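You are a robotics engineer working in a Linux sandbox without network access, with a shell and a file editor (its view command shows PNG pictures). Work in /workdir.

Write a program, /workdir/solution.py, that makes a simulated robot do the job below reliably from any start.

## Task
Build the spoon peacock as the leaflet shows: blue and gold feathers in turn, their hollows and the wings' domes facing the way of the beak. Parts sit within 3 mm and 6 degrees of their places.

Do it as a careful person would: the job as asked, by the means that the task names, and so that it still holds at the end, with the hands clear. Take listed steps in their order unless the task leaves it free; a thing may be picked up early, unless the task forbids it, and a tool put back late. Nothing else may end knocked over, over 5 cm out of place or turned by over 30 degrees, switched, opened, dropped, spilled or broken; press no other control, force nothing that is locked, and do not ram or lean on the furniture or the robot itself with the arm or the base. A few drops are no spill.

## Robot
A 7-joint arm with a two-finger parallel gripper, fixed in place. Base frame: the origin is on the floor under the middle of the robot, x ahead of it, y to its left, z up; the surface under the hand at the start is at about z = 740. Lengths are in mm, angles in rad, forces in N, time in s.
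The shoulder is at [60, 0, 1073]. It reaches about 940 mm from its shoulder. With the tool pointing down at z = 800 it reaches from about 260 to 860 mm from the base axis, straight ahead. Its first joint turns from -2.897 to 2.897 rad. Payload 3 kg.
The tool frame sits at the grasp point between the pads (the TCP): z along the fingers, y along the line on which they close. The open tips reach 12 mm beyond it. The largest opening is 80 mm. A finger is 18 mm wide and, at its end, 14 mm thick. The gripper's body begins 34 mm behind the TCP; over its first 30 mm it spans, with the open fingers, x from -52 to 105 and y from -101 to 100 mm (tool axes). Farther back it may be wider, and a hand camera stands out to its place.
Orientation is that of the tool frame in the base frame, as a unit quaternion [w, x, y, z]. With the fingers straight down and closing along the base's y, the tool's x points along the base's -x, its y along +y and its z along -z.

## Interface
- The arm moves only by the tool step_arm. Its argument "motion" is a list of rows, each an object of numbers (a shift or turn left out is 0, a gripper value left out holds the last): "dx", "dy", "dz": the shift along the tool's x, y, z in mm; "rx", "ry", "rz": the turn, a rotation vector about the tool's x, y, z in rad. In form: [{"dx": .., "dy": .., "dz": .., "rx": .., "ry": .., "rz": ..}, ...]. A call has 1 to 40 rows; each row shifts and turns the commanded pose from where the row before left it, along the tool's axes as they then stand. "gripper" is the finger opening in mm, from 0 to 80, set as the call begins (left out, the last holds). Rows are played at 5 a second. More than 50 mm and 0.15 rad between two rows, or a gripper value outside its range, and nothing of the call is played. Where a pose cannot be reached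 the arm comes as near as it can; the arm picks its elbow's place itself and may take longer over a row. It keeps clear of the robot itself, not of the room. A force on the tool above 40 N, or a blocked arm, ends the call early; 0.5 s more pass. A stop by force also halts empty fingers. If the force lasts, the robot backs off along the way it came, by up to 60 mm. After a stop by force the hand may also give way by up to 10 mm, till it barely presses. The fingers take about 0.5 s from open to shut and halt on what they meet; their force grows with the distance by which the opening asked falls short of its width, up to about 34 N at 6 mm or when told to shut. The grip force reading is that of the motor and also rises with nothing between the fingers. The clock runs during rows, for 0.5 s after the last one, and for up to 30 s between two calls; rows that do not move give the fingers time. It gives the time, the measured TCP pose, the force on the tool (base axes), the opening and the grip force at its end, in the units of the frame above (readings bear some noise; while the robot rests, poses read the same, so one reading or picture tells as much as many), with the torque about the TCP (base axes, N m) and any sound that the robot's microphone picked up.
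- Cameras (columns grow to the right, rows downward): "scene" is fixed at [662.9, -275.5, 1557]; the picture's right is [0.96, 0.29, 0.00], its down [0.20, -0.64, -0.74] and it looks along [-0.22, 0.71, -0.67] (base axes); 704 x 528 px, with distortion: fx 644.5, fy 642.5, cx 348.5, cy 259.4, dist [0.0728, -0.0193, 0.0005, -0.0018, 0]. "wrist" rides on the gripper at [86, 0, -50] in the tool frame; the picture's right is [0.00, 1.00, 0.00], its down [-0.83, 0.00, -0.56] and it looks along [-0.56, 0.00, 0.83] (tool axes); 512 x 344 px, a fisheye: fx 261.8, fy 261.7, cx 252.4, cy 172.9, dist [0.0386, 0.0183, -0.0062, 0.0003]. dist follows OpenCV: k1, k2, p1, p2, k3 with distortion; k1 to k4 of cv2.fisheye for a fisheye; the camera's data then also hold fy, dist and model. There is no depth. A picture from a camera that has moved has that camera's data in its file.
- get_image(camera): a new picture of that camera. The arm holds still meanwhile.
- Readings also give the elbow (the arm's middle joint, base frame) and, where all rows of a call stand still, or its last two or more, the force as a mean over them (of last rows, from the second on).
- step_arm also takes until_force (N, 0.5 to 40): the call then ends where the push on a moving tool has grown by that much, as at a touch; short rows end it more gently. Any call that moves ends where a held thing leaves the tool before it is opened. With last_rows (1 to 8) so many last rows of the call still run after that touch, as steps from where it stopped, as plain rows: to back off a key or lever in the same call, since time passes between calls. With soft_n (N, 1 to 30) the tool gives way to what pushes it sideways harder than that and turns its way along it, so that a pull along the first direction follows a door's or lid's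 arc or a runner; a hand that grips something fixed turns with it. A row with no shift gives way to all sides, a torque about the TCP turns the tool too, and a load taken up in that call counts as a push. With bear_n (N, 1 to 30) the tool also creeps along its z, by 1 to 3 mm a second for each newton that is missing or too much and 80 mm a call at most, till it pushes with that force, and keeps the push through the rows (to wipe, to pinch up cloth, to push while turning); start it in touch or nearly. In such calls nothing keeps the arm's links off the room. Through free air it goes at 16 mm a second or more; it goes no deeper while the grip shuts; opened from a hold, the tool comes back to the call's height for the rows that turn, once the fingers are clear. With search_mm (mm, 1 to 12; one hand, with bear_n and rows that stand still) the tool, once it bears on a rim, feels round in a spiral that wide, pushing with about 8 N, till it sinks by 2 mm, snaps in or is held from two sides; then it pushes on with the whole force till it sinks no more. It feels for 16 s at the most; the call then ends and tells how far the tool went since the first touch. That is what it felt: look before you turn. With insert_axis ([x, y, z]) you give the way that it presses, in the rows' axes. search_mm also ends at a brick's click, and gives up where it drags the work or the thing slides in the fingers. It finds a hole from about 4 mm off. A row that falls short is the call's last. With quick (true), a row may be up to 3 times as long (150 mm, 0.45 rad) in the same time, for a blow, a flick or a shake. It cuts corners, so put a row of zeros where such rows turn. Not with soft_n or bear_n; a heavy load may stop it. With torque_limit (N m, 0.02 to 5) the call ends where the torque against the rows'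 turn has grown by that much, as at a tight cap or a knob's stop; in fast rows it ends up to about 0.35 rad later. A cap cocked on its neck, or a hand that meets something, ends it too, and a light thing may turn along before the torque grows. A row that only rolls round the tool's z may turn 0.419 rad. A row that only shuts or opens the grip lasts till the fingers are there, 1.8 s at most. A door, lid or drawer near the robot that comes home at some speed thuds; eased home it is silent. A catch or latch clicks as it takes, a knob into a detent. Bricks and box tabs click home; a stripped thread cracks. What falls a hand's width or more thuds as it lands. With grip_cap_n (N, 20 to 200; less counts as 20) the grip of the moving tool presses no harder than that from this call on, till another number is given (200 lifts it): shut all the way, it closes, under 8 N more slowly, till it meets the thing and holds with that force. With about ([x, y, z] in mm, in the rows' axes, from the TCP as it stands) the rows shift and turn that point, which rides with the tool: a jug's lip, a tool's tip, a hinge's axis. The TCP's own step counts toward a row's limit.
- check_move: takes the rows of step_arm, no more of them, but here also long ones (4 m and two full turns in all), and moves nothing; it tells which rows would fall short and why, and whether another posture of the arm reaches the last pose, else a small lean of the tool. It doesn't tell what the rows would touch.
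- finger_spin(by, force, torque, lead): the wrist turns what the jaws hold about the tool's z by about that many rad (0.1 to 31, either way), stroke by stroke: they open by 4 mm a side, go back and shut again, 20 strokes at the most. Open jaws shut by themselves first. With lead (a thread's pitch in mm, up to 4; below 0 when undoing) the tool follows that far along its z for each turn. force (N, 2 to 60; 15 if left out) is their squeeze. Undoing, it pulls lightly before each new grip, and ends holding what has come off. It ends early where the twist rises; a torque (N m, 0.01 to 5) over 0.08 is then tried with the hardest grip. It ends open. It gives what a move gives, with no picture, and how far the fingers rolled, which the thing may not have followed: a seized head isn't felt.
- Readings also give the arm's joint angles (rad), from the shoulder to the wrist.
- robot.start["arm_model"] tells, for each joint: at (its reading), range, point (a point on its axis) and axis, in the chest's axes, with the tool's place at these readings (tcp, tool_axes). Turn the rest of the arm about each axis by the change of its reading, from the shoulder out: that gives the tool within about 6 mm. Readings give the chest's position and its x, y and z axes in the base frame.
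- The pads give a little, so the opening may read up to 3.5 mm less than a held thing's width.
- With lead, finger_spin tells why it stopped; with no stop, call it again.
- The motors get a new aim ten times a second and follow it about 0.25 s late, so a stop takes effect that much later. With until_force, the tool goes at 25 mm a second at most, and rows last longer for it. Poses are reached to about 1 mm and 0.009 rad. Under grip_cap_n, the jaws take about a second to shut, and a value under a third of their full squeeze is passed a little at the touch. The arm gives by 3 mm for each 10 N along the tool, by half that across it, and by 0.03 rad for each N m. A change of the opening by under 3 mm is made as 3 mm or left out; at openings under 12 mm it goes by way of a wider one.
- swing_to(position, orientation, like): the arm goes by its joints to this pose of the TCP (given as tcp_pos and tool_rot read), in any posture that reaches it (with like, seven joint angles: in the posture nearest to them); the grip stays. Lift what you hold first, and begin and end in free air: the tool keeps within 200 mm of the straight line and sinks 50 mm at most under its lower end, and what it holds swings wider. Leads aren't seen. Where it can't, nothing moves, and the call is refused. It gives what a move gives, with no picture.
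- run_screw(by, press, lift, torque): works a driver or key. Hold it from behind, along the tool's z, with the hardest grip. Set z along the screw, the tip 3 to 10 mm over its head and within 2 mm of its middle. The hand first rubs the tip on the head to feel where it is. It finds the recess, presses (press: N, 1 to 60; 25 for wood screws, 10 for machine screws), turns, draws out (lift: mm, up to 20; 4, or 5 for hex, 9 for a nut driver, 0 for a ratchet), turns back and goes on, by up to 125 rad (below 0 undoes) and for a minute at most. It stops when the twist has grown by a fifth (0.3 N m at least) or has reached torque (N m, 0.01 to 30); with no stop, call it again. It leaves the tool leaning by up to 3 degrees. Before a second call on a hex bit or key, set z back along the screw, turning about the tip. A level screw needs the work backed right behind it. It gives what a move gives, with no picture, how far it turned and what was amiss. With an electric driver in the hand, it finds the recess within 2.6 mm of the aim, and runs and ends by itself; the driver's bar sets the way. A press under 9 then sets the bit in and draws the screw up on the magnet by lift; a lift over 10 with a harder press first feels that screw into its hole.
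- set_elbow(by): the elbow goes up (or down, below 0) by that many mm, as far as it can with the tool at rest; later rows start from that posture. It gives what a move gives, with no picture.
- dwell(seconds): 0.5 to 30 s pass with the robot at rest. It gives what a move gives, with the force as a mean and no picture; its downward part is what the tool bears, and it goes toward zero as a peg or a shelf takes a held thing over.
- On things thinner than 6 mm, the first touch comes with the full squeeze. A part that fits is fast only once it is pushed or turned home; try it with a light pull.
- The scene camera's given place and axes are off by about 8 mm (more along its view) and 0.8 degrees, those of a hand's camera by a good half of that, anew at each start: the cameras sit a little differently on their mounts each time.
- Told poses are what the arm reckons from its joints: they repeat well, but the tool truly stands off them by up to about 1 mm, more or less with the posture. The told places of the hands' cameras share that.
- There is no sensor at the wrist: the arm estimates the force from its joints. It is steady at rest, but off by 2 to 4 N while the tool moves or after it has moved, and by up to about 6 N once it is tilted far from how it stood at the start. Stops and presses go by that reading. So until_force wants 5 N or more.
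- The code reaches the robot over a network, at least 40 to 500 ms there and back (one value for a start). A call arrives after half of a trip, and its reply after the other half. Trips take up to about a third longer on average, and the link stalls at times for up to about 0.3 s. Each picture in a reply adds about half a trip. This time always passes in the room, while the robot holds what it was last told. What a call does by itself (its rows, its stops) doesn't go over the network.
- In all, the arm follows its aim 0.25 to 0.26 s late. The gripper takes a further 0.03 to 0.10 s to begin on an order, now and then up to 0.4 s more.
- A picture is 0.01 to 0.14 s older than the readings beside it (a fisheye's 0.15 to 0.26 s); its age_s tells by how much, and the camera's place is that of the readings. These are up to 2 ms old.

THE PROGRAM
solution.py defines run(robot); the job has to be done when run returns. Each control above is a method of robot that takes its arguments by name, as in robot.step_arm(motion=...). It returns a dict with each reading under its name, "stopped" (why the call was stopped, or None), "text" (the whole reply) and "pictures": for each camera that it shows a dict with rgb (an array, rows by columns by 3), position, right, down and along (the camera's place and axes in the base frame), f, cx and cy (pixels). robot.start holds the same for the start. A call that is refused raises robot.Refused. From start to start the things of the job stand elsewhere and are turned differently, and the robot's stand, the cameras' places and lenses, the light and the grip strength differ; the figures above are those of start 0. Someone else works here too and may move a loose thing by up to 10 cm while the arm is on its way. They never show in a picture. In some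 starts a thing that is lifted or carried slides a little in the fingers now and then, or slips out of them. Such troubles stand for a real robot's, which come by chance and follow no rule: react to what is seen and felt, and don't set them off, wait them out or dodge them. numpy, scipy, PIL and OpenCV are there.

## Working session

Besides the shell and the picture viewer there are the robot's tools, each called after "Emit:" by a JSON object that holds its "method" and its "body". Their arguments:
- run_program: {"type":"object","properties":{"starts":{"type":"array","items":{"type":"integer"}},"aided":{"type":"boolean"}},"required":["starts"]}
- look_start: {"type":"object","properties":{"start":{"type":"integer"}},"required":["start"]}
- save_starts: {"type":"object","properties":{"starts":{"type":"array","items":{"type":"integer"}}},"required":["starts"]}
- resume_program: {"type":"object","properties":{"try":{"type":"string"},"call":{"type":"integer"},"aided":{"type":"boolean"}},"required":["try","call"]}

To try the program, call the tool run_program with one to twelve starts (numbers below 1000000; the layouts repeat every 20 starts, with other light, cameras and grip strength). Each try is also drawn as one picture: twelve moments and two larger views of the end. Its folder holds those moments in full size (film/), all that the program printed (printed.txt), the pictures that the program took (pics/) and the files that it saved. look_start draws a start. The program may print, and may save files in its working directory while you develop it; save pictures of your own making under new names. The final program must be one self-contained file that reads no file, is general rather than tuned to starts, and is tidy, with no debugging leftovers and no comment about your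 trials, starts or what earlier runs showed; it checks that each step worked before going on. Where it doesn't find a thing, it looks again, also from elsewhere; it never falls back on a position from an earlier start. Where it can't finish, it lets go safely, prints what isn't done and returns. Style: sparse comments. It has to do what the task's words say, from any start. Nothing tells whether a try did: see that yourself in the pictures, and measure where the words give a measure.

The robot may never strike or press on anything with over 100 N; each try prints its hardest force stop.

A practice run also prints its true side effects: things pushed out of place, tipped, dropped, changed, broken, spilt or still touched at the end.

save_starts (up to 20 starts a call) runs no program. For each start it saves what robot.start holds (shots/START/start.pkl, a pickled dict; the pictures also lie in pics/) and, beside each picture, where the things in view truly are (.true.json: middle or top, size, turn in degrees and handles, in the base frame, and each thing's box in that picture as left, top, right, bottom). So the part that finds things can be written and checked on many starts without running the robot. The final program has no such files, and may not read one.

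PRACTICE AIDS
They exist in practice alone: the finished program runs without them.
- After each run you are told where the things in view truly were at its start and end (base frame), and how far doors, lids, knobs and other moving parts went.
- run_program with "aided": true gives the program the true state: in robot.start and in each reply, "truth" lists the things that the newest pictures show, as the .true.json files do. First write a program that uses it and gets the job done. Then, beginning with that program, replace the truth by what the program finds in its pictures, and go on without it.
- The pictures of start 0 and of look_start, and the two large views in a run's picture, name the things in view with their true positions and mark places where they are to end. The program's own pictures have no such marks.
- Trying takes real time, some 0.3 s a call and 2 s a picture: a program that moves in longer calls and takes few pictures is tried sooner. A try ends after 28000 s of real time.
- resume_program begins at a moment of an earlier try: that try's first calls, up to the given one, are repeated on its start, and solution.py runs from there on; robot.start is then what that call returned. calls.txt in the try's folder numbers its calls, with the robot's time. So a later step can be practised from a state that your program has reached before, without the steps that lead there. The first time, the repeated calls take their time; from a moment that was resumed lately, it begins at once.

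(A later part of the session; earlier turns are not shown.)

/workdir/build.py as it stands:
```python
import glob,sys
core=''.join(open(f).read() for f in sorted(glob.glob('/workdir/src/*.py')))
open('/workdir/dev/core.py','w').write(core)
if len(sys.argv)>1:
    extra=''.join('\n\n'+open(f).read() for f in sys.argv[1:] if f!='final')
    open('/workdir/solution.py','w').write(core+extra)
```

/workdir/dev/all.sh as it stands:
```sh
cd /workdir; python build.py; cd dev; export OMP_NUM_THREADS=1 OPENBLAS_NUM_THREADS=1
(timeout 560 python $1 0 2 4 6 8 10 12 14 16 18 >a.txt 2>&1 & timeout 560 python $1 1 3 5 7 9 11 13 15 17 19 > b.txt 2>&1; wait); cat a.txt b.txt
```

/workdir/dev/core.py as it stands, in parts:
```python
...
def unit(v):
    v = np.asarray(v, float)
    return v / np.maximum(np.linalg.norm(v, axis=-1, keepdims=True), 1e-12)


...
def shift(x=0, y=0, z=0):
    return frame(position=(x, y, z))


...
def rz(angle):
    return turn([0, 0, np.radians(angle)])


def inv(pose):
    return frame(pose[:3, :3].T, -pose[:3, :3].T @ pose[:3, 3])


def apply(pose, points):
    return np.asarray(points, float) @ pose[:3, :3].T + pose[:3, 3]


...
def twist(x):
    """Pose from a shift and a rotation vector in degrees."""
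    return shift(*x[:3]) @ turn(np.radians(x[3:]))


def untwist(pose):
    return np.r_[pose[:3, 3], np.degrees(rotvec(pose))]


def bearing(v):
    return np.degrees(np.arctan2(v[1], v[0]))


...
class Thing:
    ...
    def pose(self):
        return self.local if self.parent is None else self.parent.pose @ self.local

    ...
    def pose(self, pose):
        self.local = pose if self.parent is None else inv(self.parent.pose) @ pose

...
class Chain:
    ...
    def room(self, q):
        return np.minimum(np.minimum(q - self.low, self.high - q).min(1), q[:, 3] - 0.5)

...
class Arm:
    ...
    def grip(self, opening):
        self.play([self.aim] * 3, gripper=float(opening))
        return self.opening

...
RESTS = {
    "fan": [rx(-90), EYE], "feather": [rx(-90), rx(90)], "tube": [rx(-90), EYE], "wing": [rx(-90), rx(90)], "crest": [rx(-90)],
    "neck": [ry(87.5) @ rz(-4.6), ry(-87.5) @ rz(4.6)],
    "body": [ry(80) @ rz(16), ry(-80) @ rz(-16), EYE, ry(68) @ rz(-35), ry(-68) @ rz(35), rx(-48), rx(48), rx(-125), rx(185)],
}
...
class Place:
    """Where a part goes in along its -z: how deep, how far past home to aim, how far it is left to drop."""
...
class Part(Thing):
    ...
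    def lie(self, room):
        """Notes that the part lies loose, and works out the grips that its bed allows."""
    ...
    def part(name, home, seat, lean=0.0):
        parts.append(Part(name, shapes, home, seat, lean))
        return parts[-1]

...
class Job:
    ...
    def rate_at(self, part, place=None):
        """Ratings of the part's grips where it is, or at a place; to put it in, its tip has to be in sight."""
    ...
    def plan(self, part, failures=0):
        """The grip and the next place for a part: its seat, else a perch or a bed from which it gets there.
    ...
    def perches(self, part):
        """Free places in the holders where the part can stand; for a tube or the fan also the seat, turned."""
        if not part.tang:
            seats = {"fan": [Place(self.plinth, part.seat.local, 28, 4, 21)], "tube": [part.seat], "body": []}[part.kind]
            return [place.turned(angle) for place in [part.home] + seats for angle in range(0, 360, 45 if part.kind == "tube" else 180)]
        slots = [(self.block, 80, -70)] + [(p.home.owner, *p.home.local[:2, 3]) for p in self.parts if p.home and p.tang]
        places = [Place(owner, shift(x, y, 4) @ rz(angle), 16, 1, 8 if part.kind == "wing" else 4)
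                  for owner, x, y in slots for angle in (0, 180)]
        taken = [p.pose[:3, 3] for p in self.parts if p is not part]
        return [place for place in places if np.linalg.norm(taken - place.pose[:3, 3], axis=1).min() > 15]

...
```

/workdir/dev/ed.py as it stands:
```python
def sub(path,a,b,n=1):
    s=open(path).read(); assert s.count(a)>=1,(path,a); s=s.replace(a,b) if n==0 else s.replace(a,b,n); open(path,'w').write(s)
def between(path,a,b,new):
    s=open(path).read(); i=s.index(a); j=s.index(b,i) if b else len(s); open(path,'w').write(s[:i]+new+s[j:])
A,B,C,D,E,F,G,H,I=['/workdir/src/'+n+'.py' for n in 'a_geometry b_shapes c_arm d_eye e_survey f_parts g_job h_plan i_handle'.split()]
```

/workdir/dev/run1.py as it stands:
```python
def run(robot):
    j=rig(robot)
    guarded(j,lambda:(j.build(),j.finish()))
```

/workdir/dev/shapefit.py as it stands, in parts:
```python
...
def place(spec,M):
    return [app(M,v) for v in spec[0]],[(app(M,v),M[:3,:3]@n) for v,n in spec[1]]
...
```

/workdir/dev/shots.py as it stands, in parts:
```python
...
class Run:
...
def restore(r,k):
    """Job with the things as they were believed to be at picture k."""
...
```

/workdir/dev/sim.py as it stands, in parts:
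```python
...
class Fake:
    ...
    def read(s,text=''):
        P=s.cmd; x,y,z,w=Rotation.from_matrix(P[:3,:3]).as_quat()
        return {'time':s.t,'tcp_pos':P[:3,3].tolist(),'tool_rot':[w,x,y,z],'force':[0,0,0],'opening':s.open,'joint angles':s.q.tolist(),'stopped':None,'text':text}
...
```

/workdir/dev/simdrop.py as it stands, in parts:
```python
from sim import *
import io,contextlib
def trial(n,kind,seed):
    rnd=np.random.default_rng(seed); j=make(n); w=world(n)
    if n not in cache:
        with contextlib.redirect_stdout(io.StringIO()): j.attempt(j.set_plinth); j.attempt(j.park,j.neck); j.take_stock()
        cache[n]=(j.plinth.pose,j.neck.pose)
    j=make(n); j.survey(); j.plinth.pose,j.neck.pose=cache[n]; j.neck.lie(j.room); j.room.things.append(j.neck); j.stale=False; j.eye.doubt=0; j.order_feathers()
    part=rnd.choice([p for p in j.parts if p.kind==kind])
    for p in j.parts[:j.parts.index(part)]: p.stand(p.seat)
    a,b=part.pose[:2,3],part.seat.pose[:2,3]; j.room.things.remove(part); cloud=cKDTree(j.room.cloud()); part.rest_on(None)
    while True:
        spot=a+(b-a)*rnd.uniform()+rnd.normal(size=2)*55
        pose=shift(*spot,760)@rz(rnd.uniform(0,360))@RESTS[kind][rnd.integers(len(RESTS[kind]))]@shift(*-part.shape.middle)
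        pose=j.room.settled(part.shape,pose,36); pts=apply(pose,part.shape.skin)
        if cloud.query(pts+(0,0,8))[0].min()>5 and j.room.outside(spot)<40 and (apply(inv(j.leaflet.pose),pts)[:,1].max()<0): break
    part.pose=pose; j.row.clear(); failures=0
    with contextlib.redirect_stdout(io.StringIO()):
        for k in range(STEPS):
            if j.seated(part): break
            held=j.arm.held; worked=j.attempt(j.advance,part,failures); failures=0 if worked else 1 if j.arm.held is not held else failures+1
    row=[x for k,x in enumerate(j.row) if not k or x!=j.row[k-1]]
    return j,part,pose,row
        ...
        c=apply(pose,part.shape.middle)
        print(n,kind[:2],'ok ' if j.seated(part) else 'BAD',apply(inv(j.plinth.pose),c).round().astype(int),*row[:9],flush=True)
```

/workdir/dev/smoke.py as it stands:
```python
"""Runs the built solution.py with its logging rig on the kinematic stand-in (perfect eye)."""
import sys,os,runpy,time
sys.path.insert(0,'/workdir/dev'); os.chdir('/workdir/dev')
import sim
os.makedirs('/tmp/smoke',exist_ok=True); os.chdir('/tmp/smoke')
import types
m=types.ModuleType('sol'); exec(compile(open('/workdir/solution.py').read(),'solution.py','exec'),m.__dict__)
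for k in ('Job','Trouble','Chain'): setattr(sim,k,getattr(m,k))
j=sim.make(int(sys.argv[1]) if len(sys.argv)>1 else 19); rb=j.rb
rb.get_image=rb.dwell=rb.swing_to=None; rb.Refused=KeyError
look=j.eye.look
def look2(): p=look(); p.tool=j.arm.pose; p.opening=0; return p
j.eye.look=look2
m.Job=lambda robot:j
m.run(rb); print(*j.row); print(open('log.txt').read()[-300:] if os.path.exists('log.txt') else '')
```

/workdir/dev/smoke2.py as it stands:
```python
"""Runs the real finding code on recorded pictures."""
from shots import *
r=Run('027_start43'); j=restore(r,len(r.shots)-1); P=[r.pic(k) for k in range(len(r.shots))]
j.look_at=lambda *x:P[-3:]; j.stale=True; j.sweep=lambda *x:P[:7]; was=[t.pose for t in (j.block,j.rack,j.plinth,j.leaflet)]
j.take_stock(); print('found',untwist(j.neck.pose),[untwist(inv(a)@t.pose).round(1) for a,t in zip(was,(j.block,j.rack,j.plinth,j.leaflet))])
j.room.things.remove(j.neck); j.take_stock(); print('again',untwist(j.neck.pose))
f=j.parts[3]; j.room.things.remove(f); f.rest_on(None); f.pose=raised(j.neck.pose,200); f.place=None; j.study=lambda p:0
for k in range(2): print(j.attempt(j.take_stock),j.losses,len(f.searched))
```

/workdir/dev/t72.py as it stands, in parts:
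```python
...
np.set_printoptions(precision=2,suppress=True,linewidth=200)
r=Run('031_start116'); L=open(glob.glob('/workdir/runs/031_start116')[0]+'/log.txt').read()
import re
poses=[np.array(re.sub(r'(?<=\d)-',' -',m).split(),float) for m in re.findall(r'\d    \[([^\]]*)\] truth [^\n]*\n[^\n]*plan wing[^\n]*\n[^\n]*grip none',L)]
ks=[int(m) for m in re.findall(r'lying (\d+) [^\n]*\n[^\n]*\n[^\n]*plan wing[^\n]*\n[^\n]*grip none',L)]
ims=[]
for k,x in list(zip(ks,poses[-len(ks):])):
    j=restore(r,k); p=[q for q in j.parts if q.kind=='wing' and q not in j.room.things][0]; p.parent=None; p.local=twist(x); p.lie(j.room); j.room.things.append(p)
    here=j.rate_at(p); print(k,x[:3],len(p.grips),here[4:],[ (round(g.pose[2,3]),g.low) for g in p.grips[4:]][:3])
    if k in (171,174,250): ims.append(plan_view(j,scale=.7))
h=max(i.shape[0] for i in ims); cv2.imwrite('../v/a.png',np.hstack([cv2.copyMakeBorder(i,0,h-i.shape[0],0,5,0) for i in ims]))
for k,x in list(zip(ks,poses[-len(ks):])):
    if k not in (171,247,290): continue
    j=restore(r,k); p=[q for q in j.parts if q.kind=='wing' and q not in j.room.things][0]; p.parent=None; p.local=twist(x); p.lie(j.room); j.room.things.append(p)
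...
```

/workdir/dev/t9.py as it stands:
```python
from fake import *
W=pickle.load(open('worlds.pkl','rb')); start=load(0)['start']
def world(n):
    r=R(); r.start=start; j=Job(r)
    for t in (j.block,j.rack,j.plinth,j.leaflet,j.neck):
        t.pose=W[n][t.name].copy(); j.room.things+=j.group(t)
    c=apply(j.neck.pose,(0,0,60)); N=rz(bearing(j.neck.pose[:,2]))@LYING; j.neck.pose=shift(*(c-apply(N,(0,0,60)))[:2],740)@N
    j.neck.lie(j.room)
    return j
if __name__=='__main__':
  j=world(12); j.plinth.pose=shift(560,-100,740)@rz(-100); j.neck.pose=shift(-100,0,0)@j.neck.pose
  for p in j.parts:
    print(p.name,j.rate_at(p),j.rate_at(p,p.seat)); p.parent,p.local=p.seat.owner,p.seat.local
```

```bash
cd /workdir && python - <<'E'
s=open('dev/simdrop.py').read()
s=s.replace("RESTS[kind][rnd.integers(len(RESTS[kind]))]","RESTS[kind][int(os.environ.get('REST',rnd.integers(len(RESTS[kind]))))]").replace("import io,contextlib","import io,contextlib,os")
s=s.replace("print(n,kind[:2],","print(n,kind[:2],round(pose[2,1]),round(part.seat.local[0,3]),")
open('dev/simdrop.py','w').write(s)
E
cd dev; export OMP_NUM_THREADS=1 OPENBLAS_NUM_THREADS=1 REST=0
(timeout 550 python simdrop.py wing 2 0 2 4 6 8 10 12 14 16 18 > a.txt 2>&1 & timeout 550 python simdrop.py wing 2 1 3 5 7 9 11 13 15 17 19 > b.txt 2>&1; wait); cat a.txt b.txt
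```

```text
0 wi -1 16 ok  [165  85  11] RAKE pl wi11>T wi9
2 wi -1 -16 ok  [ 67 -41  30] RAKE wi15>T wi9
4 wi -1 -16 ok  [ 188 -272    3] wi6>T wi9
6 wi -1 -16 ok  [ 131 -122    3] wi9
8 wi -1 16 ok  [ 219 -105   23] wi15>T wi9
10 wi -1 -16 ok  [ 166 -187   21] wi9
12 wi -1 16 ok  [145 -71   3] pl wi7>T wi9
14 wi -1 -16 ok  [ 98 -75  28] pl RAKE wi9
16 wi -1 -16 ok  [130 -89   3] wi17
18 wi -1 16 ok  [79 89 29] pl RAKE pl wi8
1 wi -1 -16 ok  [ 138 -123   23] wi9
3 wi -1 -16 BAD [55 47 30] RAKE !the wing lies out of t@raking! RAKE !the wing lies out of t@raking! RAKE !the wing lies out of t@raking! RAKE !the wing lies out of t@raking! RAKE
5 wi -1 -16 ok  [192 -68  15] wi5
7 wi -1 -16 ok  [132   6   3] pl wi14>T wi9
9 wi -1 -16 ok  [438  41  23] wi9
11 wi -1 16 BAD [31 29 31] RAKE !the wing lies out of t@raking! RAKE !the wing lies out of t@raking! RAKE !the wing lies out of t@raking! RAKE !the wing lies out of t@raking! RAKE
13 wi -1 -16 BAD [  63 -106   19] pl RAKE
15 wi -1 16 ok  [205 -43   3] pl wi15>T wi9
17 wi -1 16 ok  [ 252 -165   21] RAKE wi8
19 wi -1 16 ok  [ 168 -118   23] wi7>T wi8
```

```bash
cd /workdir && PYTHONPATH=dev python - <<'E'
from ed import *
sub(H,'''                  for owner, x, y in slots for angle in (0, 180)]
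''','''                  for owner, x, y in slots for angle in (0, 180)]
        places += [Place(self.body, self.neck.seat.local @ rz(angle), 17, 1, 4) for angle in (0, 180) if part.kind == "wing"]
''')
E
python build.py; cat > dev/t74.py <<'E'
from shots import *
import sys
np.set_printoptions(precision=2,suppress=True,linewidth=200)
r=Run('031_start116'); L=open(glob.glob('/workdir/runs/031_start116')[0]+'/log.txt').read()
import re
poses=[np.array(re.sub(r'(?<=\d)-',' -',m).split(),float) for m in re.findall(r'\d    \[([^\]]*)\] truth [^\n]*\n[^\n]*plan wing[^\n]*\n[^\n]*grip none',L)]
ks=[int(m) for m in re.findall(r'lying (\d+) [^\n]*\n[^\n]*\n[^\n]*plan wing[^\n]*\n[^\n]*grip none',L)]
for k,x in list(zip(ks,poses[-len(ks):])):
    j=restore(r,k); p=[q for q in j.parts if q.kind=='wing' and q not in j.room.things][0]; p.parent=None; p.local=twist(x); p.lie(j.room); j.room.things.append(p)
    p.seat=j.parts[-4].seat
    pl=j.plan(p); print(k,p.seat.local[0,3],pl and (p.grips.index(pl[0]),getattr(pl[1].owner,'name',None)))
    if k in (171,):
        print(untwist(j.plinth.pose),np.hypot(*j.plinth.pose[:2,3]),bearing(j.plinth.pose[:2,3]))
        here=j.rate_at(p); direct=j.rate_at(p,p.seat); per=np.array([j.rate_at(p,pl) for pl in j.perches(p)]); 
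        for i,g in enumerate(p.grips): print(' ',i,g.pose[:3,3],round(g.width,1),'down',g.pose[:3,2],np.array([here[i],direct[i],per[:-2,i].max(),*per[-2:,i]]))
E
cd dev && python t74.py
```

```text
171 16.27918471982869 (14, 'body')
[480.29 449.26 739.06   0.2   -0.01 -54.99] 657.6578467254762 43.088370817078676
  0 [ 0. -1. 60.] 34.6 down [-0.    0.5  -0.87] [0.   1.   0.93 0.47 0.  ]
  1 [ 0. -1. 60.] 34.6 down [-0.    0.64 -0.77] [0.   0.89 0.8  0.   0.  ]
  2 [ 0.  -1.  62.5] 34 down [-0.    0.37 -0.93] [0.   0.68 0.91 0.81 0.  ]
  3 [ 0.  -3.7 60. ] 8.5 down [ 0. -0. -1.] [0. 0. 1. 0. 0.]
  4 [ 0.  -3.7 60. ] 8.5 down [ 0.  0. -1.] [0. 0. 1. 0. 0.]
  5 [  0.   -15.02  21.79] 8.0 down [-0.    0.78  0.63] [0. 0. 0. 0. 0.]
  6 [  0.   -14.84  19.67] 8.0 down [-0.    0.68  0.73] [0. 0. 0. 0. 0.]
  7 [  0.   -14.53  18.17] 8.0 down [ 0.    0.91 -0.4 ] [0.   0.   0.   0.11 0.  ]
  8 [  0.   -15.01  21.6 ] 8.0 down [ 0.   0.8 -0.6] [0.   0.   0.   0.21 0.  ]
  9 [  0.   -14.92  23.73] 8.0 down [ 0.    0.71 -0.71] [0.   0.   0.   0.21 0.  ]
  10 [  0.   -11.51  11.77] 8.0 down [0.   1.   0.02] [0.26 0.   0.   0.09 0.  ]
  11 [  0.   -14.47  15.25] 8.0 down [-0.    0.9   0.44] [0.37 0.   0.   0.   0.  ]
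  12 [  0.   -14.81  11.8 ] 8.0 down [-0.    0.78  0.63] [0. 0. 0. 0. 0.]
  13 [ -0.   -14.64   9.67] 8.0 down [-0.    0.68  0.73] [0. 0. 0. 0. 0.]
  14 [ -0.   -11.51  11.77] 8.0 down [0.   1.   0.02] [0.38 0.   0.   0.11 0.  ]
  15 [  0.   -14.33   8.17] 8.0 down [ 0.    0.91 -0.4 ] [0.   0.   0.   0.08 0.  ]
  16 [  0.   -14.81  11.6 ] 8.0 down [ 0.   0.8 -0.6] [0.   0.   0.   0.16 0.  ]
  17 [  0.   -14.72  13.74] 8.0 down [ 0.    0.71 -0.71] [0.   0.   0.   0.17 0.  ]
174 16.27918471982869 (5, None)
177 16.27918471982869 (5, None)
180 16.27918471982869 (6, None)
183 16.27918471982869 (12, 'body')
186 16.27918471982869 (5, None)
189 16.27918471982869 (6, None)
192 16.27918471982869 (12, None)
195 16.27918471982869 None
198 16.27918471982869 (5, None)
241 16.27918471982869 (9, None)
244 16.27918471982869 (9, None)
247 16.27918471982869 (6, None)
250 16.27918471982869 (7, None)
253 16.27918471982869 (6, 'body')
290 16.27918471982869 None
```

```bash
cd /workdir && PYTHONPATH=dev python - <<'E'
from ed import *
between(H,'''        """Ratings of the part's grips where it is, or at a place; to put it in''','''        place = place or part.place
''','''        """Ratings of the part's grips where it is, or at a place; to put it in, its tip has to be free and in sight."""
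        def serves(grip):
            sight = unit(apply(inv(grip.pose @ self.eye.mount), part.tip))
            free = not part.tang or apply(grip.pose, [(-9.5, 0, 12), (9.5, 0, 12)])[:, 2].min() > 4
            return free and grip.pose[2, 2] < 0.1 and grip.width > 4 and abs(sight[1]) < 0.54

        pose = part.pose if place is None else place.pose @ shift(z=place.drop)
        fit = np.array([place is None or not place.depth or serves(grip) for grip in part.grips])
''')
E
sed -n 18,40p src/h_plan.py; python build.py; cd dev; python t74.py | grep -v "^  "
```

```text
                    merits[k] = min(spare / 0.5, 1) * (0.5 + min(gaps[k] / 16, 0.5)) / (1 + 0.5 * grips[k].cost)
        return merits

    def rate_at(self, part, place=None):
        """Ratings of the part's grips where it is, or at a place; to put it in, its tip has to be free and in sight."""
        def serves(grip):
            sight = unit(apply(inv(grip.pose @ self.eye.mount), part.tip))
            free = not part.tang or apply(grip.pose, [(-9.5, 0, 12), (9.5, 0, 12)])[:, 2].min() > 4
            return free and grip.pose[2, 2] < 0.1 and grip.width > 4 and abs(sight[1]) < 0.54

        pose = part.pose if place is None else place.pose @ shift(z=place.drop)
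        fit = np.array([place is None or not place.depth or serves(grip) for grip in part.grips])
        place = place or part.place
        lift = (place.pose @ shift(z=place.depth + 26) - pose)[:3, 3] if place and place.depth else (0, 0, 25)
        merits = np.zeros(len(fit))
        if fit.any():
            merits[fit] = self.rate(part, pose, lift, list(itertools.compress(part.grips, fit)))
        return merits

    def free_spots(self, skip, reach):
        """Points among the things on the table that have nothing within reach."""
        spots = np.mgrid[-400:401:20, -500:501:20].reshape(2, -1).T + self.plinth.pose[:2, 3]
        gaps = cKDTree(self.room.cloud(skip)[:, :2]).query(spots)[0]
171 16.27918471982869 (14, None)
[480.29 449.26 739.06   0.2   -0.01 -54.99] 657.6578467254762 43.088370817078676
174 16.27918471982869 (5, None)
177 16.27918471982869 (14, None)
180 16.27918471982869 (6, None)
183 16.27918471982869 (12, None)
186 16.27918471982869 (14, None)
189 16.27918471982869 (6, None)
192 16.27918471982869 (12, None)
195 16.27918471982869 None
198 16.27918471982869 (14, None)
241 16.27918471982869 (9, None)
244 16.27918471982869 (8, None)
247 16.27918471982869 (15, None)
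250 16.27918471982869 (7, None)
253 16.27918471982869 None
290 16.27918471982869 None
```

```bash
cd /workdir
python build.py dev/dbg.py dev/run1.py && python dev/smoke.py 2>&1 | tail -5; cd dev && python smoke2.py 2>&1 | tail -5
```

```text
pl fa0 fe0 fe0 fe0 fe0 fe0 fe0 fe0 tu1 tu4 bo2 wi0 wi2 ne6>r ne1 cr0
. 0. 0. 0. 0.]
 754.6 c319    fit [168, 169, 170] plinth 0.90 [0. 0. 0. 0. 0. 0.] body 0.90 [0. 0. 0. 0. 0. 0.] neck 0.90 [0. 0. 0. 0. 0. 0.]
 754.6 c319    fit [168, 169, 170] plinth 0.90 [0. 0. 0. 0. 0. 0.] body 0.90 [0. 0. 0. 0. 0. 0.] neck 0.90 [0. 0. 0. 0. 0. 0.] crest 0.90 [0. 0. 0. 0. 0. 0.]

again [731.38 348.02 743.93  83.74  60.13 -95.17]
the gold feather was not found
False 1 5
the gold feather was not found
False 2 11
```

```bash
cd /workdir && bash dev/all.sh sim.py 2>&1 | cut -c1-220; cat dev/run1.py; cat build.py
```

```text
0 seated 15 r569 mv45 t796 c334 p176 cpu29 gap 7.7 tube | pl fa0 fe0 fe0 fe0 fe0 fe0 fe0 fe0 tu1 tu1 bo0 wi0 wi2 ne5>T ne6>r ne0 cr0
2 seated 15 r588 mv20 t810 c337 p176 cpu37 gap 1.6 neck | pl ne6>T fa0 fe0 fe0 fe0 fe1 fe0 fe0 fe0 tu4 tu4 bo2 wi2 wi2 ne6>r ne1 cr3
4 seated 15 r689 mv0 t760 c320 p171 cpu22 gap 11.3 tube | pl fa0 fe0 fe0 fe0 fe0 fe0 fe0 fe0 tu4 tu4 bo0 wi2 wi2 ne6>r ne1 cr0
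6 seated 15 r698 mv0 t753 c325 p171 cpu21 gap 11.2 tube | pl fa0 fe0 fe0 fe0 fe0 fe0 fe0 fe2 tu0 tu8 bo0 wi0 wi0 ne6>r ne1 cr0
8 seated 15 r734 mv20 t752 c322 p171 cpu40 gap 11.4 tube | pl fa0 fe0 fe0 fe0 fe0 fe0 fe1 fe0 tu4 tu4 bo0 wi0 wi0 ne6>r ne1 cr0
10 seated 15 r550 mv57 t822 c343 p180 cpu47 gap 11.3 tube | pl fa0 fe0 fe0 fe0 fe0 fe0 fe0 fe0 tu6 tu8 bo2 wi1 wi4>r wi0 ne6>r ne1 cr4
12 seated 15 r479 mv85 t814 c341 p176 cpu41 gap 5.5 neck | pl ne11>T fa0 fe0 fe0 fe0 fe0 fe1 fe0 fe0 tu0 tu0 bo2 wi2 wi0 ne6>r ne3 cr0
14 seated 15 r573 mv40 t825 c344 p176 cpu31 gap 2.7 blue feather | pl fa0 fe0 fe0 fe0 fe0 fe0 fe0 fe0 tu1 tu4 bo2 wi0 wi0 ne8>T ne6>r ne3 cr0
16 seated 15 r683 mv60 t875 c357 p185 cpu32 gap 3.6 blue feather | pl fa3 fe0 fe0 fe0 fe1 fe0 fe0>b fe3 fe0 tu4 tu4 bo0 wi0 wi2 ne7>T ne6>b ne0 cr0
18 seated 15 r599 mv102 t822 c342 p180 cpu28 gap 11.4 tube | pl fa0 fe0 fe0 fe0 fe0 fe0 fe0 fe0 tu4 tu4 bo2 wi4>r wi0 wi2 ne6>r ne1 cr0
1 seated 15 r579 mv0 t807 c338 p176 cpu26 gap 10.8 neck | pl fa0 fe4 fe4 fe0 fe0 fe0 fe0 fe0 tu4 tu4 bo0 wi0 wi0 ne10>T ne6>r ne0 cr0
3 seated 15 r628 mv0 t809 c338 p176 cpu27 gap 6.8 neck | pl ne7>T fa0 fe0 fe0 fe0 fe2 fe0 fe0 fe0 tu1 tu4 bo2 wi0 wi2 ne6>r ne1 cr0
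5 seated 15 r598 mv0 t823 c339 p176 cpu30 gap 8.0 tube | pl fa0 fe0 fe4 fe0 fe0 fe0 fe4 fe0 tu1 tu1 bo2 wi0 wi0 ne9>T ne6>r ne1 cr0
7 seated 15 r667 mv40 t788 c321 p171 cpu48 gap 6.6 body | pl fa4 fe0 fe0 fe0 fe0 fe0 fe0 fe0 tu1 tu8 bo0 wi0 wi0 ne6>r ne1 cr0
9 seated 15 r634 mv0 t767 c310 p169 cpu45 gap 8.0 tube | fa0 fe2 fe2 fe5 fe0 fe0 fe2 fe4 tu0 tu1 bo0 wi0 wi0 ne6>r ne0 cr0
11 seated 15 r596 mv0 t758 c320 p171 cpu22 gap 8.0 tube | pl fa0 fe0 fe0 fe0 fe0 fe0 fe0 fe0 tu1 tu1 bo2 wi0 wi0 ne6>r ne1 cr0
13 seated 15 r549 mv45 t829 c340 p176 cpu28 gap 8.1 tube | pl fa0 fe0 fe0 fe0 fe0 fe0 fe1 fe0 tu1 tu1 bo2 wi0 wi0 ne8>T ne6>b ne4 cr0
15 seated 15 r583 mv28 t867 c354 p181 cpu32 gap 3.3 neck | pl ne5>T fa1 fe0 fe0 fe0 fe0 fe0 fe0 fe0 tu0 tu1 bo0 wi0 wi0 ne11>T ne6>r ne1 cr0
17 seated 15 r692 mv0 t843 c354 p181 cpu31 gap 11.3 neck | pl ne9>T fa0 fe0 fe0 fe0 fe0 fe0 fe0 fe0 tu4 tu4 bo0 wi2 wi0 ne8>T ne6>r ne1 cr0
19 seated 15 r646 mv28 t757 c320 p171 cpu23 gap 8.1 tube | pl fa0 fe0 fe0 fe0 fe0 fe0 fe0 fe0 tu1 tu4 bo2 wi0 wi2 ne6>r ne1 cr0
def run(robot):
    j=rig(robot)
    guarded(j,lambda:(j.build(),j.finish()))
import glob,sys
core=''.join(open(f).read() for f in sorted(glob.glob('/workdir/src/*.py')))
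open('/workdir/dev/core.py','w').write(core)
if len(sys.argv)>1:
    extra=''.join('\n\n'+open(f).read() for f in sys.argv[1:] if f!='final')
    open('/workdir/solution.py','w').write(core+extra)
```

```bash
cd /workdir && python build.py dev/dbg.py dev/run1.py && wc -l solution.py && tail -4 solution.py && ls runs | tail -3
```

```text
2200 solution.py

def run(robot):
    j=rig(robot)
    guarded(j,lambda:(j.build(),j.finish()))
031_start121
031_start122
031_start123
```

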